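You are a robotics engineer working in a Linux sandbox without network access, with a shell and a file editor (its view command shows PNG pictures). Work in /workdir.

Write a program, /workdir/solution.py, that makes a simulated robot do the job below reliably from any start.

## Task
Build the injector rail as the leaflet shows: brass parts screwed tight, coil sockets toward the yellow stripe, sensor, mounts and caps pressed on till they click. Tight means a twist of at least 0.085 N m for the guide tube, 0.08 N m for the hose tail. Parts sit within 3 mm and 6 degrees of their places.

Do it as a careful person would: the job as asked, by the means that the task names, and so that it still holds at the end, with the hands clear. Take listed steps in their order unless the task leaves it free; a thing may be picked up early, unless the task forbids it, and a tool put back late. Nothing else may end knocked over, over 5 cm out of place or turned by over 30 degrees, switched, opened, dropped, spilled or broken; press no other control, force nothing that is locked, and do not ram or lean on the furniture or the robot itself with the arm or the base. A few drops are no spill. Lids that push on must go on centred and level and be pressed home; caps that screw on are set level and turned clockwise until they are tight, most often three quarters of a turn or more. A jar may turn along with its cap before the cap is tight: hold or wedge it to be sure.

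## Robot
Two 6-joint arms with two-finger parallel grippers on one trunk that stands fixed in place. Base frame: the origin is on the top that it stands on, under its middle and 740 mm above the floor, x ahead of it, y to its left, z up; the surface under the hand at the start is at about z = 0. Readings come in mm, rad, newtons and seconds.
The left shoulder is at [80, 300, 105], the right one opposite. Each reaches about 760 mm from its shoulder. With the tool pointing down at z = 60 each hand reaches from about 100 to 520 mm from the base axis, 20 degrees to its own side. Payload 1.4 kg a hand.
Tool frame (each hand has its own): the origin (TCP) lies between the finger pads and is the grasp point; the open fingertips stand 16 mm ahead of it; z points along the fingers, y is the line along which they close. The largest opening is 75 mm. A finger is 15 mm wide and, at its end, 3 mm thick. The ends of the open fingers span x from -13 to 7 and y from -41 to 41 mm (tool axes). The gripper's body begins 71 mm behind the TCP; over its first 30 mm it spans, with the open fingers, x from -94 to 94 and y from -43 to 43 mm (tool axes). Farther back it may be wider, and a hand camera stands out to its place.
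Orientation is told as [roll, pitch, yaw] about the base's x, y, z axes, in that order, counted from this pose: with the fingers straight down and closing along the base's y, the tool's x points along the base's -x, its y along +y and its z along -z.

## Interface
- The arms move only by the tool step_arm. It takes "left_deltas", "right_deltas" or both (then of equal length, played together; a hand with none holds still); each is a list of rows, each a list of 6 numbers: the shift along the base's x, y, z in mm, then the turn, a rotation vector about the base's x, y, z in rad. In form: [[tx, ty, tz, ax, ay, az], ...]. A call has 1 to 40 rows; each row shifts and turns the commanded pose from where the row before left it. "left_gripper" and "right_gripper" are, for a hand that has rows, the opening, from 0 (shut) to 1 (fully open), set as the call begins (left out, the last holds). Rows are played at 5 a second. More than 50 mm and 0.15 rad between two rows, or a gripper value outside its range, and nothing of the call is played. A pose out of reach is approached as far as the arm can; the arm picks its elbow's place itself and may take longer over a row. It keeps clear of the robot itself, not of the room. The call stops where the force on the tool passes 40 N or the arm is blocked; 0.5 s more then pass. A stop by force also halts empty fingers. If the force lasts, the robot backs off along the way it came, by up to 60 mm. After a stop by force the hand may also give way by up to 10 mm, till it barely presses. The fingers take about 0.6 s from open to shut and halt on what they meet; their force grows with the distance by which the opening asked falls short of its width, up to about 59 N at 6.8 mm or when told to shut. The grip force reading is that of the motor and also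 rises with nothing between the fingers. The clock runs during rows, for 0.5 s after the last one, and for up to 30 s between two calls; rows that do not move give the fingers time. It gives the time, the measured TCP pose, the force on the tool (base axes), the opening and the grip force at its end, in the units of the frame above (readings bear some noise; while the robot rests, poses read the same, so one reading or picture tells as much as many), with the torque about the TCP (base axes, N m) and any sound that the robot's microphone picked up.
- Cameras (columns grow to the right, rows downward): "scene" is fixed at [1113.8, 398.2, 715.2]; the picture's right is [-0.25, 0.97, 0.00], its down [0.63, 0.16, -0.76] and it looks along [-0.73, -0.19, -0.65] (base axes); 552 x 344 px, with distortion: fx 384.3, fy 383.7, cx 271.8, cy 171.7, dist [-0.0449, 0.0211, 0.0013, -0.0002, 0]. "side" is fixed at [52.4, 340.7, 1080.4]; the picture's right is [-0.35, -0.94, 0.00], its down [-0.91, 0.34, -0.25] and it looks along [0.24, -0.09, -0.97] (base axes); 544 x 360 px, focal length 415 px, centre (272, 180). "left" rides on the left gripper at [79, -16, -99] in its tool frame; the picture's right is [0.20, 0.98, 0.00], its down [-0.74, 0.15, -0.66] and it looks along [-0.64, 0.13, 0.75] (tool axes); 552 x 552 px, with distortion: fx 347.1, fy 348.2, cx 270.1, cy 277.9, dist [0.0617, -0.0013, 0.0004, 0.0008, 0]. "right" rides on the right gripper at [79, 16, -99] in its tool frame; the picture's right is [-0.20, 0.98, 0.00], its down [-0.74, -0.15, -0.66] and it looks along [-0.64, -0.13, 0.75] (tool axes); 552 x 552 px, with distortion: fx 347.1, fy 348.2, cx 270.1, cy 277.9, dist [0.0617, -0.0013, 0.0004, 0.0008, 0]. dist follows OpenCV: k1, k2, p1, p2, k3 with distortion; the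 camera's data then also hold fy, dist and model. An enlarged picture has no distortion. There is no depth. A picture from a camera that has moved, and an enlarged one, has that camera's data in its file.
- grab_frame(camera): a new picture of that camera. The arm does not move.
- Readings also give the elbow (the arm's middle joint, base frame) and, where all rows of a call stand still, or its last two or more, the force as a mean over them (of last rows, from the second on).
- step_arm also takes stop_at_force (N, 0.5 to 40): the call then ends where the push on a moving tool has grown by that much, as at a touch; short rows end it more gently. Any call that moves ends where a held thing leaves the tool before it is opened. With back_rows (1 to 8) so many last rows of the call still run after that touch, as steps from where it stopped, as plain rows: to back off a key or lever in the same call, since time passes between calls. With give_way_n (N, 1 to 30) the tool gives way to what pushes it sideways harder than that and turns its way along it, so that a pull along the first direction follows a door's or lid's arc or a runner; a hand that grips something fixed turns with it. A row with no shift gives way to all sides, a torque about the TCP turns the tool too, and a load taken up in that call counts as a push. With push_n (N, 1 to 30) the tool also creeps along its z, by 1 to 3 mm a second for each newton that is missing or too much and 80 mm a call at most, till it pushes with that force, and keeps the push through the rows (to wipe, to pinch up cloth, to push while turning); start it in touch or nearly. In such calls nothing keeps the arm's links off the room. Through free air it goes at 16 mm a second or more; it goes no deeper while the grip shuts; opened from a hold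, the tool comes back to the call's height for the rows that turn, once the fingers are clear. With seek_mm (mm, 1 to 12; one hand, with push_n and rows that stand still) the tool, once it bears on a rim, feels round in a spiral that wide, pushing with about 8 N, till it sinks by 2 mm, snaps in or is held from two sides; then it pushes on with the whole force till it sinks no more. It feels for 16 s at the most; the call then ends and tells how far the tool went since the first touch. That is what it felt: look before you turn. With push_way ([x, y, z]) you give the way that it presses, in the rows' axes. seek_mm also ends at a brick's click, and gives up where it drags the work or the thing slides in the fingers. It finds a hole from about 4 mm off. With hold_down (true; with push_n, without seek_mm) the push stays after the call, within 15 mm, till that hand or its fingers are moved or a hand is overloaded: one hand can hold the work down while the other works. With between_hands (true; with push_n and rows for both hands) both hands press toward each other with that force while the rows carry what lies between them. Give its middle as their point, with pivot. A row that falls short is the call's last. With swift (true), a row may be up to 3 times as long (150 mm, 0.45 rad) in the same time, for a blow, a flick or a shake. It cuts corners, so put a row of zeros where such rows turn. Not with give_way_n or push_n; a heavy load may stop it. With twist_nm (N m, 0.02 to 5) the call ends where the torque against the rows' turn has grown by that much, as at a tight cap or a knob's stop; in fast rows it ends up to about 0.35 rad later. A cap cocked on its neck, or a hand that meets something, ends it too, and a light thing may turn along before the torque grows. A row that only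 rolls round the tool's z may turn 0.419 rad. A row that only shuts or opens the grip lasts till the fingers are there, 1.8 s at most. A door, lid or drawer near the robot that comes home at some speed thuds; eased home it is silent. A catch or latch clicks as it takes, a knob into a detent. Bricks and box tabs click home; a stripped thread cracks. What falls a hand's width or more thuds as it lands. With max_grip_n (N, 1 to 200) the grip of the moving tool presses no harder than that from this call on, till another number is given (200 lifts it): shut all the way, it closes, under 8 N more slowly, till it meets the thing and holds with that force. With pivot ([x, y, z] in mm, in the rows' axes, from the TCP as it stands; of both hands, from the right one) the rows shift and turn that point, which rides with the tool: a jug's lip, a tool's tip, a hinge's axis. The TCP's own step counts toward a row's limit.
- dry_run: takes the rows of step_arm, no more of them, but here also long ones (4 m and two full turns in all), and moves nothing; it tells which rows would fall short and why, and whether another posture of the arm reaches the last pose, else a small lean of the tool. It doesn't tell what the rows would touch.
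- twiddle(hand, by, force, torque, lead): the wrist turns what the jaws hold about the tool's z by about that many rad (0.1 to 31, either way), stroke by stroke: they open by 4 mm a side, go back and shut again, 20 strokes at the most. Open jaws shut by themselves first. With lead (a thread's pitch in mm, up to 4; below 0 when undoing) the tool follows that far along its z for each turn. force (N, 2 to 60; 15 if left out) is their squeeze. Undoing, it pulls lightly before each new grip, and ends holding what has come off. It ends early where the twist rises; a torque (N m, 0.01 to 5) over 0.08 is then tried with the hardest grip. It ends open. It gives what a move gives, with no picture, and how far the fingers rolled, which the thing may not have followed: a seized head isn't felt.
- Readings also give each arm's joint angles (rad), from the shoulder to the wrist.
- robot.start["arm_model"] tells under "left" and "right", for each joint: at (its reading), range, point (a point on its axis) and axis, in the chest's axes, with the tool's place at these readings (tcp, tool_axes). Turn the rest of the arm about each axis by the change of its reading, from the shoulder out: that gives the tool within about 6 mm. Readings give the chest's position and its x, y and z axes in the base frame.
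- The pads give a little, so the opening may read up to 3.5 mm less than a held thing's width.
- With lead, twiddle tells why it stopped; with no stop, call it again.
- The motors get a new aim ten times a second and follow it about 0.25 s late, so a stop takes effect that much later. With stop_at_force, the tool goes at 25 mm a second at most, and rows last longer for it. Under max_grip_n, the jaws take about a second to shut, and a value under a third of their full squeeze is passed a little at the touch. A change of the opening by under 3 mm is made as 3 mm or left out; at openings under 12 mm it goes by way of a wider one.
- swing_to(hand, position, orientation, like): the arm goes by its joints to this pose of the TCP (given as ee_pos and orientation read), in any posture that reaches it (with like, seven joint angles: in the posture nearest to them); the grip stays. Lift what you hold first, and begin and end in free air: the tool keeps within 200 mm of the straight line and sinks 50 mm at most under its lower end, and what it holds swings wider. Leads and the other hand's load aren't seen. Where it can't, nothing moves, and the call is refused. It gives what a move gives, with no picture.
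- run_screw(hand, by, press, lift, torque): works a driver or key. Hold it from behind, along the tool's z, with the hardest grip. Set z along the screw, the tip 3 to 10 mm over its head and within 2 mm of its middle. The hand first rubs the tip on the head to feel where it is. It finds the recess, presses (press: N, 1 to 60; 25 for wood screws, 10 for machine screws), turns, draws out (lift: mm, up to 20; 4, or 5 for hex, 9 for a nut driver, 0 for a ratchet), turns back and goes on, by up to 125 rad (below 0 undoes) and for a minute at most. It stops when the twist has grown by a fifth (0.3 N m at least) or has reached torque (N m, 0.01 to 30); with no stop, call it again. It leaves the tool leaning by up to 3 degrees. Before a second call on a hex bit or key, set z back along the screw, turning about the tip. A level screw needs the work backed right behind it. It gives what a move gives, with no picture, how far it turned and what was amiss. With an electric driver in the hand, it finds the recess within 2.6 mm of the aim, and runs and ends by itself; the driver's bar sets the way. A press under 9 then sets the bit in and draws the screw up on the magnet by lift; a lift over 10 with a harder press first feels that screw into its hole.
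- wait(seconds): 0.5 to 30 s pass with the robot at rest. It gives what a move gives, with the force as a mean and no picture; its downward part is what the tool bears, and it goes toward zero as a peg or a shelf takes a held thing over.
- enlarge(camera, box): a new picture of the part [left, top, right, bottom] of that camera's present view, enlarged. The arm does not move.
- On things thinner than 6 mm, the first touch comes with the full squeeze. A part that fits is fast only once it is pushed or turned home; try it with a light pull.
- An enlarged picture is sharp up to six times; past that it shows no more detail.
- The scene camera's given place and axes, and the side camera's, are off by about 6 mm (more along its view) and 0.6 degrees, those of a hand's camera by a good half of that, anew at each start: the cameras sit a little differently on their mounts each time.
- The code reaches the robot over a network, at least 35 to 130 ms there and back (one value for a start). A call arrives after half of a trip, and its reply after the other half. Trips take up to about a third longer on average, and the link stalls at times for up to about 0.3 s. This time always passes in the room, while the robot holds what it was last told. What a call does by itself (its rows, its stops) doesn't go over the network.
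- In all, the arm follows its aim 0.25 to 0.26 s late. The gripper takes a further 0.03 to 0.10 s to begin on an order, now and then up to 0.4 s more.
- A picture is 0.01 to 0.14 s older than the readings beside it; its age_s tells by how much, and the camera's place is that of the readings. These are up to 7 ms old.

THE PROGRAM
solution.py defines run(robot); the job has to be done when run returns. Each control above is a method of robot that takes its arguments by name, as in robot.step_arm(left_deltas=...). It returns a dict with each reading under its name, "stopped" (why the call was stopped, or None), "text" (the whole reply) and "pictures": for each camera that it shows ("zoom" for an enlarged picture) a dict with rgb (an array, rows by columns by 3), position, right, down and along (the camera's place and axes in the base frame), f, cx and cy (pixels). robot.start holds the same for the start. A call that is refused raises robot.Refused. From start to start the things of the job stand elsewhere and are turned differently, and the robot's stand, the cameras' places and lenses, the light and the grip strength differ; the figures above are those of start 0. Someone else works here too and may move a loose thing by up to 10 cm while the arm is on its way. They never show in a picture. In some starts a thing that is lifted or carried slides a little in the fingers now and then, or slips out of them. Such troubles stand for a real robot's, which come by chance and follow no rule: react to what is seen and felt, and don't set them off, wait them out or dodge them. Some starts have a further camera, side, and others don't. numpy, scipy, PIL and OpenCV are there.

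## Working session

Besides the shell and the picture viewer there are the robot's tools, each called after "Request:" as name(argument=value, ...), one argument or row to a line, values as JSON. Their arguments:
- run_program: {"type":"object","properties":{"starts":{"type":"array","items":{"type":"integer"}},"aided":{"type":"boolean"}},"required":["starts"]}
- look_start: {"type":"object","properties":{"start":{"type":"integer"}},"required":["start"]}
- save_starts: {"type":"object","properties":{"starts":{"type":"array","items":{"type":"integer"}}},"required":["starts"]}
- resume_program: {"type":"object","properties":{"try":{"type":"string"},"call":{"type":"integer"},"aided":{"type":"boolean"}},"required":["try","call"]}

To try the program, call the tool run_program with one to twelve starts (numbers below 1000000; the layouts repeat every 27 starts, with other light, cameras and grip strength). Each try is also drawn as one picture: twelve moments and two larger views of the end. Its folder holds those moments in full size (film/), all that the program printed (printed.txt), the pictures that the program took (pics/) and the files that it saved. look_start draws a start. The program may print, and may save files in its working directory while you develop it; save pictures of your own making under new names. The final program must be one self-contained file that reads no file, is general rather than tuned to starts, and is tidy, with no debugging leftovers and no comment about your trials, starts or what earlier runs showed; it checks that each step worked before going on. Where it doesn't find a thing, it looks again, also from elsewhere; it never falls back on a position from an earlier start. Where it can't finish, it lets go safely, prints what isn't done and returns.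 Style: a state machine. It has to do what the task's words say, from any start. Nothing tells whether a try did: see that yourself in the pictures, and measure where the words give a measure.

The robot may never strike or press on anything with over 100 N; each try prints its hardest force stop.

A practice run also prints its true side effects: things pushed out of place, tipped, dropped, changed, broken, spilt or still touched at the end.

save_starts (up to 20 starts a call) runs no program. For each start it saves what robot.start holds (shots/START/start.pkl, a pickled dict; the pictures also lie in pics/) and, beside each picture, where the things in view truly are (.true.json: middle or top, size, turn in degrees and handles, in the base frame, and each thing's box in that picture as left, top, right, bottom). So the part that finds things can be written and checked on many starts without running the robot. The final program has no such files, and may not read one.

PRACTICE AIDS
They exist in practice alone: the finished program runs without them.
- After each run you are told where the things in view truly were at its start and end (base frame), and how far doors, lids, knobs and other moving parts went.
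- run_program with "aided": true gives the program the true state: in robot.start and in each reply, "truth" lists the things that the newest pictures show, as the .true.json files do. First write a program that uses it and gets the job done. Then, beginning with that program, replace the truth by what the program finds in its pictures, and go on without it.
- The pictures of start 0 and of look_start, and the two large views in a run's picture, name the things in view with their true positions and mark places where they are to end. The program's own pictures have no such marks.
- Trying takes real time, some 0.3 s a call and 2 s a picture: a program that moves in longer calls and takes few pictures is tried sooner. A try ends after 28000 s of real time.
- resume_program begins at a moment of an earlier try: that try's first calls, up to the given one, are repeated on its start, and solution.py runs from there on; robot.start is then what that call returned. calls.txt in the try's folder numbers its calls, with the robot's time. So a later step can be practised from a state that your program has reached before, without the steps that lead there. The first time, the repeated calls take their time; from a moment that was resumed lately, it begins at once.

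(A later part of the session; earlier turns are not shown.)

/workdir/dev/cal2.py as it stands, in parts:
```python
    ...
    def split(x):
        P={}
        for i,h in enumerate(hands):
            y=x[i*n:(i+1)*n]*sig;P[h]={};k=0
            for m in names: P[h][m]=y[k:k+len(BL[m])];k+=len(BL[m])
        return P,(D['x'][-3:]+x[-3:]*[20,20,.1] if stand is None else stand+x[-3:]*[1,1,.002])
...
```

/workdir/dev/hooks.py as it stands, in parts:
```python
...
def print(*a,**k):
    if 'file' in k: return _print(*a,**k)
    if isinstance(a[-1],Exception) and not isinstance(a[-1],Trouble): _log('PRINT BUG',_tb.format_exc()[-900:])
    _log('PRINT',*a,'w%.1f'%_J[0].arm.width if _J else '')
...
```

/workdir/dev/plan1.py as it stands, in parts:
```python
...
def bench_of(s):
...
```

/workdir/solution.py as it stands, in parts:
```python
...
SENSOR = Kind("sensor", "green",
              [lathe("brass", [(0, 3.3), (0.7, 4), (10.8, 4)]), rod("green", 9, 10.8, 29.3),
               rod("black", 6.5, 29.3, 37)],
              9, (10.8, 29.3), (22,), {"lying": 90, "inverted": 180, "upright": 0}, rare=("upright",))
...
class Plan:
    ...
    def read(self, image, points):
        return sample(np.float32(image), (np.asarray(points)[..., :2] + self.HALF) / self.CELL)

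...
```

```bash
cd /workdir && cat src/g_bench.py src/i_eyes.py
```

```text
# --------------------------------------------------------------------- bench

BENCH_HALF_WIDTH, BENCH_DEPTH = 520.0, (-350.0, 450.0)
FLOORS = {"brass": 0.1, "blue": 0.12, "green": 0.1, "orange": 0.04, "black": 0.25, "steel": 0.012}
GUESSED = 2000.0  # the distance from which a part counts as seen where it is only expected
LEAST_SCORE = {"brass": 0.4, "blue": 0.4, "green": 0.35, "orange": 0.35, "black": 0.45, "steel": 0.3}


class Bench:
    """What is known to be where, in the rail's frame."""

    def __init__(self, calibration, arms):
        self.calibration, self.arms = calibration, arms
        self.slots, self.parts, self.leaflet = assembly(), [], None
        self.failed_poses, self.barred_poses, self.dismissed, self.fallen = [], [], [], set()

    def is_barred(self, T):
        return any(likeness(T, other) > 0.7 for other in self.barred_poses)

    def fitted(self, without=()):
        return [(slot.kind.model, slot.seen) for slot in self.slots if slot.filled and slot not in without]

    def fixtures(self, without=()):
        return [(RAIL, np.eye(4)), (HOLDER, np.eye(4)), *self.fitted(without)]

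    def robot_blocks(self):
        stand = self.calibration.stand()
        uprights = MAST + [(*arm_base(hand)[:2], 48, 140) for hand in HANDS]
        return [block(stand, (x, x), (y, y), (0, top), radius) for x, y, radius, top in uprights]

    def parked_balls(self, arm):
        q = park_posture(arm.hand)
        balls = np.concatenate([link_balls(q, arm.hand), [(*apply(forward(q, arm.hand), (-20, 0, -70)), 110)]])
        return np.column_stack([apply(arm.base, balls[:, :3]), balls[:, 3]])

    def tall_blocks(self, arm):
        """The robot with its other arm parked, the leaflet with a berth round its top, and the neighbours' benches."""
        blocks = self.robot_blocks()
        for other in self.arms:
            if other is not arm:
                blocks += [pillar(x, y, r, z + r, z - r) for x, y, z, r in self.parked_balls(other)]
        if self.leaflet is None:
            blocks.append(block(np.eye(4), (170, 500), (-330, 330), (0, 280)))
        else:
            sheet = self.leaflet @ pose(ry(28 * DEG))
            blocks += [block(sheet, (2, 18), (-214, 214), (0, 200)), block(sheet, (-10, 30), (-226, 226), (200, 318))]
            blocks.append(block(self.leaflet, (90, 200), (-150, 150), (0, 160)))
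        for side in (1, -1):
            beyond = sorted((side * BENCH_HALF_WIDTH, side * 1200))
            blocks += [block(np.eye(4), (-150, 0), beyond, (0, 90)), block(np.eye(4), (0, 500), beyond, (0, 290))]
        return blocks

    def sighted(self):
        return [part for part in self.parts if part.seen_from < GUESSED]

    def blocks(self, arm, without=()):
        things = self.fixtures(without) + [(part.kind.model, part.pose) for part in self.sighted() if part not in without]
        return self.tall_blocks(arm) + [b for model, T in things for b in blocks_of(model, T)]

    def prepare(self, view):
        """Gives a view its camera's pose, and marks where it shows the open table."""
        view.camera = self.calibration.camera(view)
        things = [(RAIL, np.eye(4)), *self.fitted()] + ([] if self.leaflet is None else [(LEAFLET, self.leaflet)])
        solids = [apply(T, corners) for model, T in things for corners in model.corners]
        for T, half, radius in self.robot_blocks():
            solids.append(apply(inv(T), rod("", radius, -half[2], half[2], sides=12)[1]))
        view.open = view.valid & ~view.cover(solids, inv(view.camera), round(view.f / 170))
        return view

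    def find_leaflet(self, views):
        self.leaflet = None
        place = Plan([self.prepare(view) for view in views]).leaflet()
        if place is not None:
            turns = np.arange(-4.5, 5, 1.5) * DEG
            for steps in ((range(-11, 20, 3), [0], turns), ((-3, 0, 3), range(-180, 181, 3), turns[2:-2]),
                          (range(-4, 5, 2), range(-6, 7, 2), turns / 3)):
                place = max((place @ flat(*step) for step in itertools.product(*steps)),
                            key=lambda T: leaflet_fit(views, T))
            self.leaflet = place @ shift(-4)

    def guises(self, paint):
        """The kinds and stances in which loose parts of some paint may still be found."""
        return [(kind, stance) for kind in KINDS for stance in kind.stances
                if kind.paint == paint and (stance not in kind.rare or kind in self.fallen)
                and any(slot.kind is kind and not slot.filled for slot in self.slots)]

    def within_reach(self, point):
        behind_leaflet = self.leaflet is not None and abs(apply(inv(self.leaflet), point) - (260, 0, 0)).max() < 215
        return (abs(point[1]) < BENCH_HALF_WIDTH - 15 and BENCH_DEPTH[0] < point[0] < BENCH_DEPTH[1] and not behind_leaflet
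                and apply(inv(self.calibration.stand()), point)[0] > -50
                and min(norm(point - arm.shoulder) for arm in self.arms) < 820)

    def lookouts(self):
        """Places all over the bench, so that close views of them show all of it."""
        points = np.array([(x, y, 10.0) for x in range(-260, 401, 150) for y in range(-425, 426, 170)])
        room = distances(self.tall_blocks(self.arms[0]), points)
        return [point for point in points[room > 10] if self.within_reach(point)]

    def detect(self, views):
        """The parts that some views show."""
        plan, found = Plan(views), []
        for paint, floor in FLOORS.items():
            points = [np.array([x, y, 0.0]) for x, y in plan.peaks(paint, floor)] if self.guises(paint) else []
            points = [point for point in points if self.within_reach(point) and not (
                paint in ("steel", "black") and distances(blocks_of(HOLDER, np.eye(4)), point[None])[0] < 5)]
            doubtful = [part for part in found if part.kind is CAP and part.score < 0.7]
            free = (point for point in points if all(
                norm(part.centre[:2] - point[:2]) > part.kind.radius + 11 for part in found if part not in doubtful))
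            for point in itertools.islice(free, 45):
                part = identify(views, point, self.guises(paint))
                if part and part.score > LEAST_SCORE[paint]:
                    rivals = [other for other in found if overlap(part, other)]
                    if all(other in doubtful and outranks(part, other) for other in rivals):
                        found = [other for other in found if other not in rivals] + [part]
        return found

    def update(self, views):
        """Takes in what some views show: parts that have come, moved or gone."""
        found = self.detect(views)
        for known in list(self.parts):
            guises = [guise for guise in self.guises(known.kind.paint) if guise[0] is known.kind]
            if not guises:
                self.forget(known)
            elif not any(part.kind is known.kind and overlap(known, part) for part in found):
                again = identify(views, known.place[:3, 3], guises)
                if again and again.score < 0.45 * known.score and again.seen_from < known.seen_from + 130:
                    self.forget(known)
        for part in found:
            if all(outranks(part, known) for known in self.parts if overlap(known, part)):
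                self.enter(part)

    def enter(self, part):
        """Notes a part in place of those that were thought to be there."""
        mistakes = sum(other.kind is part.kind and norm(other.centre - part.centre) < 16 for other in self.dismissed)
        part.setbacks = max(part.setbacks, 2 * mistakes)
        for known in self.parts:
            if overlap(known, part):
                self.forget(known)
                part.setbacks = max(part.setbacks, known.setbacks * (known.kind is part.kind))
        self.parts.append(part)

    def forget(self, part):
        self.parts = [other for other in self.parts if other is not part]

    def free_spots(self, arms, toward, without):
        """A few places on the table with room around them, in easy reach of some arms, the best first."""
        points = np.array([(x, y, 2.0) for x in range(-240, 241, 20) for y in range(-420, 421, 20)])
        plates = [block(arm.base @ shift(*arm_base(arm.hand)[:2]), (-40, 40), (-105, 105), (0, 4)) for arm in self.arms]
        room = distances(self.blocks(arms[0], without), points)
        score = np.minimum(room, 85) - np.linalg.norm(points[:, :2] - toward[:2], axis=1) / 14
        score -= np.maximum(150 - distances(self.tall_blocks(arms[0]), points + 140 * UP), 0) * 0.5
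        score[(room < 35) | (distances(plates, points) < 30)] = -np.inf
        for arm in arms:
            reach = np.linalg.norm(points[:, :2] - arm.shoulder[:2], axis=1)
            score -= np.maximum(np.abs(reach - 310) - 70, 0) * 0.7
        spots = []
        while len(spots) < 7 and score.max() > -100:
            spots.append(points[score.argmax(), :2])
            score[np.linalg.norm(points[:, :2] - spots[-1], axis=1) < 75] = -np.inf
        return spots


def outranks(new, old):
    """Whether a new sighting counts for more than another at its place. A plunger in the shade may pass for a cap."""
    if new.kind is old.kind:
        return new.seen_from < old.seen_from + 130
    return new.score - 0.12 * (new.kind is CAP) > old.score - 0.12 * (old.kind is CAP)


def overlap(a, b):
    """Whether two parts would stand in each other's room."""
    if norm(a.centre[:2] - b.centre[:2]) > 55:
        return False
    a, b = sorted((a, b), key=lambda part: part.kind.length)
    room = distances(blocks_of(b.kind.model, b.pose), np.array([(*a.centre[:2], b.centre[2])]))[0]
    return room < a.kind.radius + (3 if a.kind is PLUNGER and b.kind is not PLUNGER else -3)


# ------------------------------------------------------------------- looking

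BLANKET = block(np.eye(4), (-900, 900), (-900, 900), (0, 30))
SURVEY_SWINGS = {"left": np.arange(-1.0, 1.9, 0.4), "right": np.arange(1.0, -1.1, -0.4)}
HELD_SPREAD = spread((1.0, 0.5, 0.8), (0.7, 1.5, 1.0))
SLIPPED_SPREAD = spread((4.0, 0.7, 5.0), (1.0, 12.0, 2.0))


def survey_posture(hand, swing):
    """Like the park posture it keeps the hand higher than a leaflet, so it can be taken before anything is known."""
    return np.array([swing, -0.2, 1.42, 1.49, -0.45 * SIDE[hand], 1.57 * SIDE[hand]])


def park_posture(hand):
    return np.array([0.5 * SIDE[hand], -0.45, 1.38, 1.47, 0, 0])


class Eyes:
    """Takes the hand cameras where they can see, and measures things in their pictures."""

    def __init__(self, bench):
        self.bench, self.calibration = bench, bench.calibration

    def try_travel(self, arm, q, width=None, load=()):
        space = Space(arm, self.bench.blocks(arm) + [BLANKET], max(arm.width, width or 0), load)
        route = None if q is None else space.route(arm.q, q)
        if route:
            arm.parked = False
            arm.follow(route, width)
        return bool(route)

    def travel(self, arm, q, width=None, load=()):
        if not self.try_travel(arm, q, width, load):
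            raise Trouble("no clear way for the arm")

    def view(self, arm, picture, masked=True):
        view = View(picture, arm.hand, arm.read_q, arm.width, arm.table)
        if masked:
            view.hide_hand(self.calibration.mount(arm.hand), 4)
        view.camera = self.calibration.camera(view)
        return view

    def zoom(self, arm, point, span, masked=True):
        """An enlarged view of a ball around a point."""
        lens = arm.robot.start["pictures"][arm.hand]
        place = apply(inv(arm.pose @ self.calibration.mount(arm.hand)), point)
        size = np.array(lens["rgb"].shape[1::-1])
        half = int(np.clip(span * lens["f"] / place[2], size[0] / 11, size.min() / 2))
        centre = np.clip(place[:2] / place[2] * lens["f"] + [lens["cx"], lens["cy"]], half, size - half).astype(int)
        return self.view(arm, arm.picture([int(x) for x in (*(centre - half), *(centre + half))]), masked)

    def look(self, arm, others=()):
        """A view of the bench, and the rail's fit in it if it shows. others: (model, pose) of more things."""
        view = self.view(arm, arm.picture())
        things = [(model, inv(view.camera) @ T) for model, T in [*self.bench.fitted(), *others]]
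        fit = sight_rail(view, self.calibration, things)
        return self.bench.prepare(view), fit

    def viewpoints(self, arm, point, ranges):
        """Postures that show a point in the free half of the picture: (posture, angle from above, range)."""
        blocks, mount = self.bench.blocks(arm), self.calibration.mount(arm.hand)
        space, tall = Space(arm, blocks + [BLANKET], arm.width), self.bench.tall_blocks(arm)
        out = math.atan2(*(point - arm.shoulder)[1::-1])
        for tilt, lean, roll, distance in itertools.product((-20, -5, 10, 25, 40), (0, 22, -22, 44, -44),
                                                            (0, 35, -35, 70, -70, 105, -105), ranges):
            R = rz(out) @ ry(-tilt * DEG) @ rx(lean * DEG) @ rz(roll * DEG) @ DOWN
            ray = R @ mount[:3, :3] @ [0, -0.33, 0.944]
            q = arm.solve(pose(R, point - ray * distance - R @ mount[:3, 3]), 0.08) if ray[2] < -0.5 else None
            sight = point - np.outer(np.arange(30, distance, 20), ray)
            if q is not None and q[2] > 0.55 and distances(tall, sight).min() > 15 and space.room(q) > 18:
                yield q, math.acos(-ray[2]), distance

    def go_to_see(self, arm, point, used):
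        """Takes the camera near a point, a little aslant from above, unlike the postures in a list; adds to that."""
        def cost(option):
            q, slant, distance = option
            sameness = sum(max(0.0, 1 - norm(q - other)) for other in used)
            strain = max(0.0, STRAIGHT_ELBOW - q[2])
            return abs(slant - 32 * DEG) * 4 + distance / 120 + norm(q - arm.q) / 2 + sameness * 6 + strain * 8
        for ranges in ((210, 270), (340, 420, 500)):
            for q, _, _ in sorted(self.viewpoints(arm, point, ranges), key=cost)[:3]:
                if self.try_travel(arm, q):
                    used.append(q)
                    return True
        return False

    def survey(self, arm):
        """Views of the table all around an arm, from high up."""
        shots, swings = [], SURVEY_SWINGS[arm.hand]
        for swing in swings if abs(arm.q[0] - swings[0]) < abs(arm.q[0] - swings[-1]) else swings[::-1]:
            q = survey_posture(arm.hand, swing)
            if not self.calibration.x.any():
                arm.parked = False
                arm.follow([arm.q, q], 0)
            elif not self.try_travel(arm, q, 0):
                continue
            shots.append((arm.picture(), arm.read_q, arm.width))
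        shots = shots or [(arm.picture(), arm.read_q, arm.width)]
        if arm.table is None:
            arm.table = table_colour([picture for picture, _, _ in shots])
        views = [View(picture, arm.hand, q, width, arm.table) for picture, q, width in shots]
        for view in views:
            view.hide_hand(self.calibration.mount(arm.hand), 6)
        return views

    def calibrate(self, arm, count=9):
        """Looks at the rail from postures that differ much, and from others if it shows too seldom. Gives the views."""
        views, fits = [], 0
        for end, ranges in ((70, (200, 290, 380)), (30, (290, 380)), (10, (250, 330, 420))):
            options = [q for y in (-end, end) for q, _, _ in self.viewpoints(arm, np.array([0, y, 20]), ranges)]
            chosen = [arm.q]
            while options and len(chosen) <= count:
                chosen.append(max(options, key=lambda q: min(norm((q - c) * [1, 1, 1, 1, 1, 0.6]) for c in chosen)))
            todo = chosen[1:]
            while todo:
                q = todo.pop(int(np.argmin([norm(q - arm.q) for q in todo])))
                if self.try_travel(arm, q):
                    view, fit = self.look(arm)
                    views.append(view)
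                    fits += fit is not None
            arm.calibrated = fits >= 4
            if arm.calibrated:
                break
        return views

    def loose_part(self, arm, part):
        """Looks closely at where a part should be, and notes what is there. Gives that if it is of the same kind."""
        view = self.zoom(arm, part.centre, 52)
        others = [(model, inv(view.camera) @ T) for model, T in self.bench.fixtures()]
        found = recognise(view, part, self.bench.guises(part.kind.paint), others)
        self.bench.forget(part)
        if found:
            found.setbacks = part.setbacks
            self.bench.enter(found)
        return found if found and found.kind is part.kind else None

    def held_part(self, arm, kind, held, view=None):
        """Measures a part's pose in the tool's frame, from where it should be; None if it isn't seen there."""
        if view is None:
            view = self.zoom(arm, apply(arm.pose @ held, (0, 0, kind.length / 2)), 36, masked=False)
        view.valid, to_camera, A = view.inside, inv(self.calibration.mount(arm.hand)), adjoint(inv(held))
        hand = [(Model([("unsure", corners) for corners in hand_solids(grip_width(kind, held))], spacing=500), to_camera)]
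        fits = [Fit(view, kind.model, to_camera @ held, A @ covariance @ A.T, reach * view.f / 130, hand)
                for covariance, reach in ((HELD_SPREAD, 2.0), (SLIPPED_SPREAD, 7.0))]
        fit = fits[1] if fits[1].support > fits[0].support + 0.08 else fits[0]
        return inv(to_camera) @ fit.pose if fit.support > 0.35 else None

    def seated_part(self, arm, slot):
        """Measures the pose of the part in a slot from where the hand is; None if it isn't seen there."""
        view, rail = self.look(arm)
        camera = view.camera if rail is None else inv(rail.pose)
        if slot.kind in (COIL, PLUNGER):
            view = self.zoom(arm, apply(slot.pose, (0, 0, 15)), 45)
        things = [(model, inv(camera) @ T) for model, T in self.bench.fixtures([slot])]
        yaws = range(0, 60, 12) if slot.fastening == "screw" else range(-24, 25, 12) if slot.kind is COIL else [0]
        reach = view.f / norm(slot.pose[:3, 3] - camera[:3, 3])
        guesses = [inv(camera) @ slot.pose @ pose(rz(yaw * DEG), (0, 0, z)) for z in range(0, 12, 2) for yaw in yaws]
        fits = [Fit(view, slot.kind.model, T, spread((0.6, 0.6, 2), (2, 2, 8)), 2 * reach, things)
                for T in sorted(guesses, key=lambda T: agreement(view, slot.kind.model, T, things))[-3:]]
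        fit = max(fits, key=lambda fit: fit.support)
        return camera @ fit.pose if fit.support > 0.45 and fit.length > 12 else None
```

```bash
cd /workdir && python - <<'E'
import sys
exec(open('/workdir/dev/plan1.py').read().split("if __name__")[0])
B,_=bench_of(84)
print([(p.kind.name,p.centre.round()) for p in B.parts if p.kind is SENSOR], len(B.parts))
E
sed -n 120,160p dev/hooks.py; cat src/*.py dev/hooks.py > solution.py; python -c "import ast;ast.parse(open('/workdir/solution.py').read())"; rm -rf dev/src_ctx16a; cp -r src dev/src_ctx16a
```

```text
[] 26
            def g(self,f=f,name=name):
                _log(name.upper(),'#%d'%robot.n,self.slot and '%s %d'%(self.slot.kind.name,self.slot.pose[1,3]) if name in('find','check') else '')
                r=f(self)
                if name in('align','insert') and self.held is not None: _log('  foot',self.foot()-self.slot.pose[:3,3],'ax',(self.offset@self.arm.pose@self.held)[:2,2]*57.3)
                return r
            setattr(Job,name,g)
    try: job.run()
    except Exception: _log(_tb.format_exc());_print('CRASH',_tb.format_exc()[-300:])
    _print('t %d'%_T[0],''.join('.#'[s.done] for s in job.bench.slots),'effort %d'%sum(s.effort for s in job.bench.slots),'cpu %d'%_time.process_time())
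_STATES={'start','approach','find','plan','pick','set_down','align','insert','screw','let_go','check','put_back','back_off','comb','press','search','review','finish','turn_coil','draw_nearer','reach_behind','make_way'}
def _setup(job): pass
```

Request:
run_program(
  starts=[354,381,355,356,358,364,374,152,153,154,155,158],
)

```text
start 354: the program ran to its end; ended at 3768 s after 2026 calls; force stops 0; side effects: none; picture: runs/046_start354/film.png
truly, at the start (base frame, mm): plunger middle [557.0, -221.0, 13.0], turned -95.0 degrees; injector coil middle [174.0, 228.0, 14.0], turned 94.0 degrees; plunger middle [304.0, -142.0, 13.0], turned 97.0 degrees; injector coil middle [420.0, 165.0, 14.0], turned 163.0 degrees; plunger middle [490.0, -128.0, 13.0], turned 68.0 degrees; injector coil middle [230.0, 99.0, 14.0], turned 178.0 degrees; plunger middle [769.0, -39.0, 13.0], turned -108.0 degrees; injector coil middle [191.0, 16.0, 14.0], turned 142.0 degrees; guide tube middle [427.0, 95.0, 10.0], turned -14.0 degrees; coil cap middle [301.0, 75.0, 8.0], turned -39.0 degrees; guide tube middle [257.0, 185.0, 10.0], turned 58.0 degrees; coil cap middle [714.0, -43.0, 8.0], turned 1.0 degrees; guide tube middle [323.0, -93.0, 10.0], turned -32.0 degrees; coil cap middle [396.0, -129.0, 8.0], turned -171.0 degrees; guide tube middle [169.0, -67.0, 10.0], turned 81.0 degrees; coil cap middle [687.0, 147.0, 8.0], turned 66.0 degrees
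truly, at the end (base frame, mm): plunger middle [405.0, -18.0, 51.0], turned -72.0 degrees; injector coil middle [363.0, -19.0, 64.0], turned -7.0 degrees; plunger middle [447.0, -23.0, 51.0], turned 49.0 degrees; injector coil middle [488.0, -34.0, 64.0], turned -7.0 degrees; plunger middle [489.0, -28.0, 51.0], turned 69.0 degrees; injector coil middle [405.0, -24.0, 64.0], turned -6.0 degrees; plunger middle [364.0, -13.0, 51.0], turned 78.0 degrees; injector coil middle [446.0, -29.0, 64.0], turned -10.0 degrees; guide tube middle [447.0, -23.0, 62.0], turned -87.0 degrees; coil cap middle [447.0, -23.0, 86.0], turned -87.0 degrees; guide tube middle [405.0, -18.0, 62.0], turned -87.0 degrees; coil cap middle [405.0, -18.0, 86.0], turned -81.0 degrees; guide tube middle [489.0, -28.0, 62.0], turned -147.0 degrees; coil cap middle [489.0, -28.0, 86.0], turned 136.0 degrees; guide tube middle [364.0, -13.0, 62.0], turned -37.0 degrees; coil cap middle [364.0, -13.0, 86.0], turned 43.0 degrees
t 3768 #################### effort 434 cpu 1569

start 381: the program ran to its end; ended at 3306 s after 1866 calls; force stops 0; side effects: none; picture: runs/046_start381/film.png
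truly, at the start (base frame, mm): plunger middle [557.0, -221.0, 13.0], turned -95.0 degrees; injector coil middle [174.0, 228.0, 14.0], turned 94.0 degrees; plunger middle [304.0, -142.0, 13.0], turned 97.0 degrees; injector coil middle [420.0, 165.0, 14.0], turned 163.0 degrees; plunger middle [490.0, -128.0, 13.0], turned 68.0 degrees; injector coil middle [230.0, 99.0, 14.0], turned 178.0 degrees; plunger middle [769.0, -39.0, 13.0], turned -108.0 degrees; injector coil middle [191.0, 16.0, 14.0], turned 142.0 degrees; guide tube middle [427.0, 95.0, 10.0], turned -14.0 degrees; coil cap middle [301.0, 75.0, 8.0], turned -39.0 degrees; guide tube middle [257.0, 185.0, 10.0], turned 58.0 degrees; coil cap middle [714.0, -43.0, 8.0], turned 1.0 degrees; guide tube middle [323.0, -93.0, 10.0], turned -32.0 degrees; coil cap middle [396.0, -129.0, 8.0], turned -171.0 degrees; guide tube middle [169.0, -67.0, 10.0], turned 81.0 degrees; coil cap middle [687.0, 147.0, 8.0], turned 66.0 degrees
truly, at the end (base frame, mm): plunger middle [405.0, -18.0, 51.0], turned -61.0 degrees; injector coil middle [363.0, -19.0, 64.0], turned -8.0 degrees; injector coil middle [488.0, -34.0, 64.0], turned -10.0 degrees; plunger middle [489.0, -28.0, 51.0], turned 73.0 degrees; injector coil middle [446.0, -29.0, 64.0], turned -8.0 degrees; plunger middle [364.0, -13.0, 51.0], turned -79.0 degrees; injector coil middle [405.0, -23.0, 64.0], turned -6.0 degrees; guide tube middle [447.0, -23.0, 62.0], turned 133.0 degrees; coil cap middle [447.0, -23.0, 86.0], turned -84.0 degrees; guide tube middle [364.0, -13.0, 62.0], turned 24.0 degrees; coil cap middle [405.0, -18.0, 86.0], turned -62.0 degrees; guide tube middle [489.0, -28.0, 62.0], turned 153.0 degrees; coil cap middle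 [489.0, -28.0, 86.0], turned 135.0 degrees; guide tube middle [405.0, -18.0, 62.0], turned -117.0 degrees; coil cap middle [364.0, -13.0, 86.0], turned 51.0 degrees; hose tail middle [323.0, -8.0, 58.0], turned 99.0 degrees
t 3305 #################### effort 397 cpu 810

start 355: the program ran to its end; ended at 2668 s after 1223 calls; force stops 0; side effects: none; picture: runs/046_start355/film.png
truly, at the start (base frame, mm): plunger middle [406.0, 409.0, 13.0], turned -42.0 degrees; injector coil middle [394.0, 642.0, 14.0], turned -122.0 degrees; plunger middle [230.0, 439.0, 13.0], turned 29.0 degrees; injector coil middle [437.0, 710.0, 14.0], turned -54.0 degrees; plunger middle [323.0, 84.0, 13.0], turned 116.0 degrees; injector coil middle [481.0, 577.0, 14.0], turned 161.0 degrees; plunger middle [383.0, 210.0, 13.0], turned 146.0 degrees; injector coil middle [634.0, 704.0, 14.0], turned 34.0 degrees; guide tube middle [427.0, 327.0, 10.0], turned -39.0 degrees; coil cap middle [386.0, 456.0, 8.0], turned -141.0 degrees; guide tube middle [347.0, 786.0, 10.0], turned -53.0 degrees; coil cap middle [485.0, 311.0, 8.0], turned -3.0 degrees; guide tube middle [258.0, 730.0, 10.0], turned 106.0 degrees; coil cap middle [335.0, 191.0, 8.0], turned 21.0 degrees; guide tube middle [452.0, 452.0, 10.0], turned 175.0 degrees; coil cap middle [454.0, 213.0, 8.0], turned -15.0 degrees
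truly, at the end (base frame, mm): injector coil middle [319.0, 399.0, 64.0], turned -89.0 degrees; injector coil middle [319.0, 442.0, 64.0], turned -90.0 degrees; injector coil middle [320.0, 358.0, 64.0], turned -89.0 degrees; injector coil middle [634.0, 704.0, 14.0], turned 34.0 degrees; guide tube middle [325.0, 399.0, 62.0], turned 160.0 degrees; coil cap middle [386.0, 456.0, 8.0], turned -141.0 degrees; guide tube middle [325.0, 483.0, 62.0], turned -120.0 degrees; coil cap middle [485.0, 311.0, 8.0], turned -3.0 degrees; guide tube middle [325.0, 441.0, 62.0], turned 90.0 degrees; coil cap middle [335.0, 191.0, 8.0], turned 21.0 degrees; guide tube middle [325.0, 357.0, 62.0], turned 111.0 degrees; coil cap middle [454.0, 213.0, 8.0], turned -15.0 degrees; hose tail middle [325.0, 524.0, 58.0], turned -110.0 degrees; temperature sensor middle [325.0, 316.0, 59.0], turned -122.0 degrees; rubber mount middle [285.0, 316.0, 39.0], turned 112.0 degrees; rubber mount middle [285.0, 524.0, 39.0], turned 106.0 degrees
t 2667 ###############..... effort 205 cpu 705

start 356: the program ran to its end; ended at 1824 s after 1153 calls; force stops 0; side effects: none; picture: runs/046_start356/film.png
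truly, at the start (base frame, mm): injector coil middle [395.0, 691.0, 14.0], turned 116.0 degrees; plunger middle [497.0, 433.0, 13.0], turned 126.0 degrees; injector coil middle [277.0, 679.0, 14.0], turned -146.0 degrees; plunger middle [406.0, 82.0, 13.0], turned 76.0 degrees; injector coil middle [307.0, 773.0, 14.0], turned -97.0 degrees; plunger middle [456.0, 302.0, 13.0], turned -43.0 degrees; injector coil middle [474.0, 818.0, 14.0], turned -144.0 degrees; guide tube middle [136.0, 581.0, 10.0], turned -123.0 degrees; coil cap middle [447.0, 145.0, 8.0], turned 171.0 degrees; guide tube middle [27.0, 649.0, 10.0], turned 162.0 degrees; coil cap middle [429.0, 209.0, 8.0], turned 131.0 degrees; guide tube middle [547.0, 675.0, 10.0], turned 8.0 degrees; coil cap middle [500.0, 379.0, 8.0], turned 56.0 degrees; guide tube middle [376.0, 560.0, 10.0], turned -126.0 degrees; coil cap middle [160.0, 169.0, 8.0], turned 159.0 degrees; hose tail middle [414.0, 6.0, 10.0], turned -81.0 degrees
truly, at the end (base frame, mm): injector coil middle [320.0, 411.0, 64.0], turned -86.0 degrees; injector coil middle [323.0, 369.0, 64.0], turned -85.0 degrees; injector coil middle [318.0, 452.0, 64.0], turned -85.0 degrees; injector coil middle [316.0, 495.0, 64.0], turned -86.0 degrees; guide tube middle [327.0, 411.0, 62.0], turned 175.0 degrees; coil cap middle [324.0, 453.0, 86.0], turned 149.0 degrees; guide tube middle [322.0, 495.0, 62.0], turned 154.0 degrees; coil cap middle [327.0, 411.0, 86.0], turned 150.0 degrees; guide tube middle [324.0, 453.0, 62.0], turned -117.0 degrees; coil cap middle [329.0, 369.0, 86.0], turned 167.0 degrees; guide tube middle [329.0, 369.0, 62.0], turned 153.0 degrees; coil cap middle [322.0, 495.0, 86.0], turned -160.0 degrees;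 hose tail middle [319.0, 536.0, 58.0], turned -151.0 degrees; temperature sensor middle [332.0, 328.0, 59.0], turned -106.0 degrees; rubber mount middle [292.0, 326.0, 39.0], turned 79.0 degrees; rubber mount middle [279.0, 534.0, 39.0], turned 92.0 degrees
t 1824 #################### effort 363 cpu 120

start 358: the program ran to its end; ended at 1867 s after 1150 calls; force stops 0; side effects: none; picture: runs/046_start358/film.png
truly, at the start (base frame, mm): plunger middle [512.0, -155.0, 13.0], turned -26.0 degrees; injector coil middle [483.0, 362.0, 14.0], turned -97.0 degrees; plunger middle [447.0, 182.0, 13.0], turned 136.0 degrees; injector coil middle [400.0, 375.0, 14.0], turned 57.0 degrees; plunger middle [384.0, -154.0, 13.0], turned 131.0 degrees; injector coil middle [400.0, 599.0, 14.0], turned -63.0 degrees; plunger middle [142.0, -177.0, 13.0], turned -37.0 degrees; injector coil middle [377.0, 464.0, 14.0], turned -122.0 degrees; guide tube middle [132.0, 418.0, 10.0], turned -163.0 degrees; coil cap middle [504.0, 120.0, 8.0], turned 57.0 degrees; guide tube middle [275.0, 167.0, 10.0], turned 54.0 degrees; coil cap middle [244.0, 86.0, 8.0], turned 144.0 degrees; guide tube middle [445.0, 265.0, 10.0], turned -100.0 degrees; coil cap middle [401.0, -102.0, 8.0], turned -8.0 degrees; guide tube middle [558.0, 480.0, 10.0], turned 63.0 degrees; coil cap middle [204.0, 17.0, 8.0], turned -149.0 degrees
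truly, at the end (base frame, mm): plunger middle [357.0, 220.0, 51.0], turned -4.0 degrees; injector coil middle [344.0, 137.0, 64.0], turned -95.0 degrees; injector coil middle [340.0, 95.0, 64.0], turned -94.0 degrees; injector coil middle [351.0, 220.0, 64.0], turned -96.0 degrees; injector coil middle [347.0, 178.0, 64.0], turned -94.0 degrees; guide tube middle [353.0, 178.0, 62.0], turned 76.0 degrees; coil cap middle [356.0, 220.0, 86.0], turned -42.0 degrees; guide tube middle [347.0, 94.0, 62.0], turned -75.0 degrees; coil cap middle [347.0, 94.0, 86.0], turned -98.0 degrees; guide tube middle [350.0, 136.0, 62.0], turned -4.0 degrees; coil cap middle [353.0, 178.0, 86.0], turned 17.0 degrees; guide tube middle [356.0, 220.0, 62.0], turned -75.0 degrees; coil cap middle [350.0, 136.0, 86.0], turned -170.0 degrees; hose tail middle [360.0, 261.0, 58.0], turned 95.0 degrees; temperature sensor middle [343.0, 53.0, 59.0], turned 41.0 degrees; rubber mount middle [320.0, 264.0, 39.0], turned 84.0 degrees
t 1867 #################### effort 364 cpu 149

start 364: the program ran to its end; ended at 1776 s after 1095 calls; force stops 0; side effects: none; picture: runs/046_start364/film.png
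truly, at the start (base frame, mm): plunger middle [418.0, 449.0, 13.0], turned -104.0 degrees; injector coil middle [277.0, 640.0, 14.0], turned 170.0 degrees; plunger middle [251.0, 347.0, 13.0], turned -55.0 degrees; injector coil middle [480.0, 572.0, 14.0], turned -140.0 degrees; plunger middle [406.0, 239.0, 13.0], turned 109.0 degrees; injector coil middle [113.0, 508.0, 14.0], turned -99.0 degrees; plunger middle [418.0, 348.0, 13.0], turned -16.0 degrees; injector coil middle [529.0, 489.0, 14.0], turned -53.0 degrees; guide tube middle [126.0, 587.0, 10.0], turned 114.0 degrees; coil cap middle [453.0, 471.0, 8.0], turned 104.0 degrees; guide tube middle [571.0, 800.0, 10.0], turned 32.0 degrees; coil cap middle [202.0, 56.0, 8.0], turned 41.0 degrees; guide tube middle [394.0, 704.0, 10.0], turned -119.0 degrees; coil cap middle [542.0, 431.0, 8.0], turned 77.0 degrees; guide tube middle [221.0, 724.0, 10.0], turned 163.0 degrees; coil cap middle [469.0, 126.0, 8.0], turned -180.0 degrees
truly, at the end (base frame, mm): injector coil middle [340.0, 408.0, 64.0], turned -86.0 degrees; injector coil middle [342.0, 366.0, 64.0], turned -87.0 degrees; injector coil middle [337.0, 450.0, 64.0], turned -86.0 degrees; injector coil middle [335.0, 491.0, 64.0], turned -85.0 degrees; guide tube middle [348.0, 366.0, 62.0], turned -127.0 degrees; coil cap middle [348.0, 366.0, 86.0], turned -7.0 degrees; guide tube middle [341.0, 492.0, 62.0], turned 122.0 degrees; coil cap middle [341.0, 492.0, 86.0], turned 71.0 degrees; guide tube middle [346.0, 408.0, 62.0], turned 113.0 degrees; coil cap middle [346.0, 408.0, 86.0], turned -153.0 degrees; guide tube middle [343.0, 450.0, 62.0], turned -7.0 degrees; coil cap middle [343.0, 450.0, 86.0], turned 132.0 degrees; hose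 tail middle [338.0, 533.0, 58.0], turned -117.0 degrees; temperature sensor middle [350.0, 326.0, 59.0], turned -88.0 degrees; rubber mount middle [310.0, 323.0, 39.0], turned 121.0 degrees; rubber mount middle [298.0, 531.0, 39.0], turned 127.0 degrees
t 1775 #################### effort 360 cpu 109

start 374: the program ran to its end; ended at 1868 s after 1127 calls; force stops 0; side effects: none; picture: runs/046_start374/film.png
truly, at the start (base frame, mm): plunger middle [431.0, -130.0, 13.0], turned -32.0 degrees; injector coil middle [280.0, 478.0, 14.0], turned 41.0 degrees; plunger middle [440.0, 132.0, 13.0], turned -166.0 degrees; injector coil middle [594.0, 582.0, 14.0], turned 98.0 degrees; plunger middle [589.0, 39.0, 13.0], turned -22.0 degrees; injector coil middle [297.0, 723.0, 14.0], turned 41.0 degrees; plunger middle [438.0, -11.0, 13.0], turned 86.0 degrees; injector coil middle [525.0, 512.0, 14.0], turned -100.0 degrees; guide tube middle [509.0, 252.0, 10.0], turned -112.0 degrees; coil cap middle [494.0, 67.0, 8.0], turned -106.0 degrees; guide tube middle [405.0, 546.0, 10.0], turned -27.0 degrees; coil cap middle [517.0, 368.0, 8.0], turned -141.0 degrees; guide tube middle [249.0, 294.0, 10.0], turned 107.0 degrees; coil cap middle [517.0, 142.0, 8.0], turned -157.0 degrees; guide tube middle [619.0, 685.0, 10.0], turned 47.0 degrees; coil cap middle [545.0, -23.0, 8.0], turned 143.0 degrees
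truly, at the end (base frame, mm): plunger middle [396.0, 377.0, 51.0], turned 51.0 degrees; injector coil middle [383.0, 251.0, 64.0], turned -93.0 degrees; plunger middle [388.0, 251.0, 51.0], turned 120.0 degrees; injector coil middle [387.0, 335.0, 64.0], turned -93.0 degrees; plunger middle [393.0, 335.0, 51.0], turned 17.0 degrees; injector coil middle [390.0, 377.0, 64.0], turned -93.0 degrees; plunger middle [390.0, 293.0, 51.0], turned 86.0 degrees; injector coil middle [385.0, 293.0, 64.0], turned -94.0 degrees; guide tube middle [391.0, 293.0, 62.0], turned 97.0 degrees; coil cap middle [393.0, 335.0, 86.0], turned 173.0 degrees; guide tube middle [393.0, 335.0, 62.0], turned 127.0 degrees; coil cap middle [388.0, 251.0, 86.0], turned -42.0 degrees; guide tube middle [388.0, 251.0, 62.0], turned -3.0 degrees; coil cap middle [391.0, 293.0, 86.0], turned -24.0 degrees; guide tube middle [395.0, 377.0, 62.0], turned -172.0 degrees; coil cap middle [395.0, 377.0, 86.0], turned -176.0 degrees
t 1867 #################### effort 358 cpu 123

start 152: the program ran to its end; ended at 2346 s after 1416 calls; force stops 0; side effects: none; picture: runs/046_start152/film.png
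truly, at the start (base frame, mm): plunger middle [469.0, -1.0, 13.0], turned 143.0 degrees; injector coil middle [441.0, 332.0, 14.0], turned 109.0 degrees; plunger middle [380.0, -131.0, 13.0], turned -32.0 degrees; injector coil middle [402.0, 137.0, 14.0], turned 60.0 degrees; plunger middle [162.0, 85.0, 13.0], turned -97.0 degrees; injector coil middle [289.0, 535.0, 14.0], turned -84.0 degrees; plunger middle [131.0, -100.0, 13.0], turned 151.0 degrees; injector coil middle [161.0, 365.0, 14.0], turned 136.0 degrees; guide tube middle [378.0, 269.0, 10.0], turned 125.0 degrees; coil cap middle [171.0, -254.0, 8.0], turned 114.0 degrees; guide tube middle [191.0, 205.0, 10.0], turned -136.0 degrees; coil cap middle [264.0, -249.0, 8.0], turned -126.0 degrees; guide tube middle [447.0, 455.0, 10.0], turned 118.0 degrees; coil cap middle [425.0, -179.0, 8.0], turned -85.0 degrees; guide tube middle [366.0, 403.0, 10.0], turned -5.0 degrees; coil cap middle [68.0, -139.0, 8.0], turned -112.0 degrees
truly, at the end (base frame, mm): injector coil middle [271.0, 128.0, 64.0], turned -92.0 degrees; injector coil middle [270.0, 85.0, 64.0], turned -91.0 degrees; injector coil middle [270.0, 169.0, 64.0], turned -91.0 degrees; injector coil middle [271.0, 212.0, 64.0], turned -91.0 degrees; guide tube middle [276.0, 127.0, 62.0], turned 99.0 degrees; coil cap middle [276.0, 127.0, 86.0], turned -128.0 degrees; guide tube middle [276.0, 85.0, 62.0], turned 89.0 degrees; coil cap middle [277.0, 169.0, 86.0], turned 16.0 degrees; guide tube middle [277.0, 211.0, 62.0], turned -40.0 degrees; coil cap middle [277.0, 211.0, 86.0], turned -12.0 degrees; guide tube middle [277.0, 169.0, 62.0], turned -150.0 degrees; coil cap middle [276.0, 85.0, 86.0], turned -44.0 degrees;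 hose tail middle [278.0, 252.0, 58.0], turned 139.0 degrees; temperature sensor middle [276.0, 44.0, 59.0], turned -170.0 degrees; rubber mount middle [238.0, 253.0, 39.0], turned 17.0 degrees; rubber mount middle [236.0, 45.0, 39.0], turned -176.0 degrees
t 2346 #################### effort 389 cpu 226

start 153: the program ran to its end; ended at 1841 s after 1125 calls; force stops 0; side effects: none; picture: runs/046_start153/film.png
truly, at the start (base frame, mm): plunger middle [501.0, 288.0, 13.0], turned 162.0 degrees; injector coil middle [208.0, 466.0, 14.0], turned -174.0 degrees; plunger middle [204.0, 339.0, 13.0], turned 57.0 degrees; injector coil middle [478.0, 438.0, 14.0], turned -27.0 degrees; plunger middle [265.0, 42.0, 13.0], turned -133.0 degrees; injector coil middle [430.0, 240.0, 14.0], turned -93.0 degrees; plunger middle [177.0, 5.0, 13.0], turned -79.0 degrees; injector coil middle [497.0, 577.0, 14.0], turned -20.0 degrees; guide tube middle [328.0, 554.0, 10.0], turned -117.0 degrees; coil cap middle [539.0, 22.0, 8.0], turned -164.0 degrees; guide tube middle [314.0, 674.0, 10.0], turned -47.0 degrees; coil cap middle [424.0, -40.0, 8.0], turned 29.0 degrees; guide tube middle [422.0, 629.0, 10.0], turned 171.0 degrees; coil cap middle [368.0, 69.0, 8.0], turned 159.0 degrees; guide tube middle [393.0, 391.0, 10.0], turned -34.0 degrees; coil cap middle [207.0, 296.0, 8.0], turned -120.0 degrees
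truly, at the end (base frame, mm): injector coil middle [328.0, 284.0, 64.0], turned -85.0 degrees; injector coil middle [323.0, 325.0, 64.0], turned -84.0 degrees; injector coil middle [332.0, 242.0, 64.0], turned -83.0 degrees; injector coil middle [318.0, 367.0, 64.0], turned -83.0 degrees; guide tube middle [338.0, 242.0, 62.0], turned 57.0 degrees; coil cap middle [329.0, 326.0, 86.0], turned -127.0 degrees; guide tube middle [324.0, 368.0, 62.0], turned 91.0 degrees; coil cap middle [324.0, 368.0, 86.0], turned 108.0 degrees; guide tube middle [334.0, 284.0, 62.0], turned 38.0 degrees; coil cap middle [334.0, 284.0, 86.0], turned 149.0 degrees; guide tube middle [329.0, 326.0, 62.0], turned 90.0 degrees; coil cap middle [338.0, 242.0, 86.0], turned 178.0 degrees; hose tail middle [319.0, 408.0, 58.0], turned 119.0 degrees; temperature sensor middle [343.0, 202.0, 59.0], turned -103.0 degrees; rubber mount middle [303.0, 197.0, 39.0], turned 81.0 degrees; rubber mount middle [280.0, 404.0, 39.0], turned 111.0 degrees
t 1840 #################### effort 352 cpu 150

start 154: the program ran to its end; ended at 1758 s after 1139 calls; force stops 0; side effects: none; picture: runs/046_start154/film.png
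truly, at the start (base frame, mm): plunger middle [551.0, -35.0, 13.0], turned -9.0 degrees; injector coil middle [506.0, 405.0, 14.0], turned -151.0 degrees; plunger middle [501.0, 335.0, 13.0], turned 82.0 degrees; injector coil middle [544.0, 301.0, 14.0], turned -15.0 degrees; plunger middle [181.0, 43.0, 13.0], turned -169.0 degrees; injector coil middle [240.0, 383.0, 14.0], turned -116.0 degrees; plunger middle [378.0, 164.0, 13.0], turned -175.0 degrees; injector coil middle [403.0, 673.0, 14.0], turned 51.0 degrees; guide tube middle [536.0, 727.0, 10.0], turned -146.0 degrees; coil cap middle [503.0, 64.0, 8.0], turned 161.0 degrees; guide tube middle [440.0, 558.0, 10.0], turned 156.0 degrees; coil cap middle [482.0, 123.0, 8.0], turned 14.0 degrees; guide tube middle [517.0, 560.0, 10.0], turned -22.0 degrees; coil cap middle [604.0, 27.0, 8.0], turned -125.0 degrees; guide tube middle [128.0, 644.0, 10.0], turned 5.0 degrees; coil cap middle [211.0, 240.0, 8.0], turned 21.0 degrees
truly, at the end (base frame, mm): injector coil middle [372.0, 295.0, 64.0], turned -90.0 degrees; injector coil middle [372.0, 336.0, 64.0], turned -90.0 degrees; injector coil middle [373.0, 421.0, 64.0], turned -91.0 degrees; injector coil middle [372.0, 379.0, 64.0], turned -91.0 degrees; guide tube middle [379.0, 421.0, 62.0], turned -31.0 degrees; coil cap middle [378.0, 379.0, 86.0], turned -179.0 degrees; guide tube middle [377.0, 295.0, 62.0], turned 99.0 degrees; coil cap middle [378.0, 337.0, 86.0], turned -69.0 degrees; guide tube middle [378.0, 337.0, 62.0], turned -51.0 degrees; coil cap middle [379.0, 421.0, 86.0], turned -32.0 degrees; guide tube middle [378.0, 379.0, 62.0], turned -140.0 degrees; coil cap middle [377.0, 295.0, 86.0], turned 22.0 degrees; hose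 tail middle [380.0, 462.0, 58.0], turned -151.0 degrees; temperature sensor middle [377.0, 254.0, 59.0], turned -101.0 degrees; rubber mount middle [340.0, 462.0, 39.0], turned 97.0 degrees; rubber mount middle [337.0, 254.0, 39.0], turned 175.0 degrees
t 1758 #################### effort 355 cpu 118

start 155: the program ran to its end; ended at 1855 s after 1077 calls; force stops 0; side effects: none; picture: runs/046_start155/film.png
truly, at the start (base frame, mm): plunger middle [441.0, 437.0, 13.0], turned -67.0 degrees; injector coil middle [420.0, 356.0, 14.0], turned -95.0 degrees; plunger middle [218.0, 151.0, 13.0], turned 168.0 degrees; injector coil middle [432.0, 525.0, 14.0], turned 119.0 degrees; plunger middle [204.0, 338.0, 13.0], turned 85.0 degrees; injector coil middle [268.0, 820.0, 14.0], turned 142.0 degrees; plunger middle [495.0, 92.0, 13.0], turned 44.0 degrees; injector coil middle [425.0, 681.0, 14.0], turned -153.0 degrees; guide tube middle [355.0, 552.0, 10.0], turned -170.0 degrees; coil cap middle [476.0, 383.0, 8.0], turned 167.0 degrees; guide tube middle [287.0, 619.0, 10.0], turned 53.0 degrees; coil cap middle [504.0, 39.0, 8.0], turned 171.0 degrees; guide tube middle [258.0, 427.0, 10.0], turned 80.0 degrees; coil cap middle [442.0, 249.0, 8.0], turned -128.0 degrees; guide tube middle [213.0, 674.0, 10.0], turned -99.0 degrees; coil cap middle [129.0, 154.0, 8.0], turned 155.0 degrees
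truly, at the end (base frame, mm): injector coil middle [333.0, 323.0, 64.0], turned -88.0 degrees; plunger middle [337.0, 365.0, 51.0], turned 176.0 degrees; injector coil middle [331.0, 365.0, 64.0], turned -87.0 degrees; injector coil middle [329.0, 449.0, 64.0], turned -89.0 degrees; plunger middle [336.0, 407.0, 51.0], turned -27.0 degrees; injector coil middle [330.0, 407.0, 64.0], turned -88.0 degrees; guide tube middle [337.0, 365.0, 62.0], turned 133.0 degrees; coil cap middle [338.0, 323.0, 86.0], turned 67.0 degrees; guide tube middle [336.0, 407.0, 62.0], turned 141.0 degrees; coil cap middle [335.0, 449.0, 86.0], turned -138.0 degrees; guide tube middle [338.0, 323.0, 62.0], turned 122.0 degrees; coil cap middle [337.0, 365.0, 86.0], turned -119.0 degrees; guide tube middle [335.0, 449.0, 62.0], turned 152.0 degrees; coil cap middle [336.0, 407.0, 86.0], turned 174.0 degrees; hose tail middle [333.0, 490.0, 58.0], turned 152.0 degrees; temperature sensor middle [339.0, 282.0, 59.0], turned -119.0 degrees
t 1855 #################### effort 353 cpu 119

start 158: the program ran to its end; ended at 3057 s after 1523 calls; force stops 0; side effects: none; picture: runs/046_start158/film.png
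truly, at the start (base frame, mm): plunger middle [431.0, -130.0, 13.0], turned -32.0 degrees; injector coil middle [280.0, 478.0, 14.0], turned 41.0 degrees; plunger middle [440.0, 132.0, 13.0], turned -166.0 degrees; injector coil middle [594.0, 582.0, 14.0], turned 98.0 degrees; plunger middle [589.0, 39.0, 13.0], turned -22.0 degrees; injector coil middle [297.0, 723.0, 14.0], turned 41.0 degrees; plunger middle [438.0, -11.0, 13.0], turned 86.0 degrees; injector coil middle [525.0, 512.0, 14.0], turned -100.0 degrees; guide tube middle [509.0, 252.0, 10.0], turned -112.0 degrees; coil cap middle [494.0, 67.0, 8.0], turned -106.0 degrees; guide tube middle [405.0, 546.0, 10.0], turned -27.0 degrees; coil cap middle [517.0, 368.0, 8.0], turned -141.0 degrees; guide tube middle [249.0, 294.0, 10.0], turned 107.0 degrees; coil cap middle [517.0, 142.0, 8.0], turned -157.0 degrees; guide tube middle [619.0, 685.0, 10.0], turned 47.0 degrees; coil cap middle [545.0, -23.0, 8.0], turned 143.0 degrees
truly, at the end (base frame, mm): plunger middle [349.0, 386.0, 21.0], turned -87.0 degrees; injector coil middle [280.0, 478.0, 14.0], turned 41.0 degrees; plunger middle [388.0, 251.0, 51.0], turned 121.0 degrees; injector coil middle [594.0, 582.0, 14.0], turned 98.0 degrees; plunger middle [393.0, 335.0, 51.0], turned 26.0 degrees; injector coil middle [297.0, 723.0, 14.0], turned 41.0 degrees; plunger middle [391.0, 293.0, 51.0], turned -117.0 degrees; injector coil middle [525.0, 512.0, 14.0], turned -100.0 degrees; guide tube middle [391.0, 293.0, 62.0], turned 157.0 degrees; coil cap middle [494.0, 67.0, 8.0], turned -106.0 degrees; guide tube middle [393.0, 335.0, 62.0], turned -104.0 degrees; coil cap middle [517.0, 368.0, 8.0], turned -141.0 degrees; guide tube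 middle [388.0, 251.0, 62.0], turned 117.0 degrees; coil cap middle [517.0, 142.0, 8.0], turned -157.0 degrees; guide tube middle [361.0, 406.0, 35.0], turned -168.0 degrees; coil cap middle [545.0, -23.0, 8.0], turned 143.0 degrees
t 3056 #######............. effort 162 cpu 314
```

```bash
cd /workdir; cat dev/lg.sh; grep -n "PRINT\|nudge\|DRAW\|MAKE_WAY\|displacement" runs/046_start355/log.txt | cut -c1-170 | head -70
```

```text
#!/bin/bash
# lg.sh RUN S T0 T1 [filter-out regex]
awk -v a=$3 -v b=$4 '$1+0>=a && $1+0<=b' runs/$1_start$2/log.txt | grep -Ev "${5:-settle|look ok|slide off}" | tr -s ' ' | cut -c1-${W:-190}
867:1640.2   nudge None
868:1640.2 MAKE_WAY #933 
869:1640.2   nudge None
870:1640.2   nudge None
871:1640.2   nudge None
872:1640.2   nudge None
873:1640.2 PRINT Trouble: no way to take the coil w36.8
888:1677.5   nudge None
889:1677.5 MAKE_WAY #939 
890:1677.5   nudge None
891:1677.5   nudge None
892:1677.5   nudge None
893:1677.5   nudge None
894:1677.5 PRINT Trouble: no way to take the coil w36.8
907:1703.4   nudge None
908:1703.4 MAKE_WAY #943 
909:1703.4   nudge None
910:1703.4   nudge None
911:1703.4   nudge None
912:1703.4   nudge None
913:1703.4 PRINT Trouble: no way to take the coil w36.8
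926:1729.8   nudge None
927:1729.8 MAKE_WAY #947 
928:1729.8   nudge None
929:1729.8   nudge None
930:1729.8   nudge None
931:1729.8   nudge None
932:1729.8 PRINT Trouble: no way to take the coil w36.8
948:1784.3   nudge None
949:1784.3 MAKE_WAY #967 
950:1784.3   nudge None
951:1784.3   nudge None
952:1784.3   nudge None
953:1784.3   nudge None
954:1784.3 PRINT Trouble: no way to take the coil w0.0
967:1812.0   nudge None
968:1812.0 MAKE_WAY #971 
969:1812.0   nudge None
970:1812.0   nudge None
971:1812.0   nudge None
972:1812.0   nudge None
973:1812.0 PRINT Trouble: no way to take the coil w0.0
986:1838.8   nudge None
987:1838.8 MAKE_WAY #975 
988:1838.8   nudge None
989:1838.8   nudge None
990:1838.8   nudge None
991:1838.8   nudge None
992:1838.8 PRINT Trouble: no way to take the coil w0.0
1005:1866.9   nudge None
1006:1866.9 MAKE_WAY #979 
1007:1866.9   nudge None
1008:1866.9   nudge None
1009:1866.9   nudge None
1010:1866.9   nudge None
1011:1866.9 PRINT Trouble: no way to take the coil w0.0
1052:1993.5   nudge None
1053:1993.5 MAKE_WAY #1025 
1054:1993.5   nudge None
1055:1993.5   nudge None
1056:1993.5   nudge None
1057:1993.5   nudge None
1058:1993.5 PRINT Trouble: no way to take the coil w0.0
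1071:2020.7   nudge None
1072:2020.7 MAKE_WAY #1029 
1073:2020.7   nudge None
1074:2020.7   nudge None
1075:2020.7   nudge None
1076:2020.7   nudge None
1077:2020.7 PRINT Trouble: no way to take the coil w0.0
```

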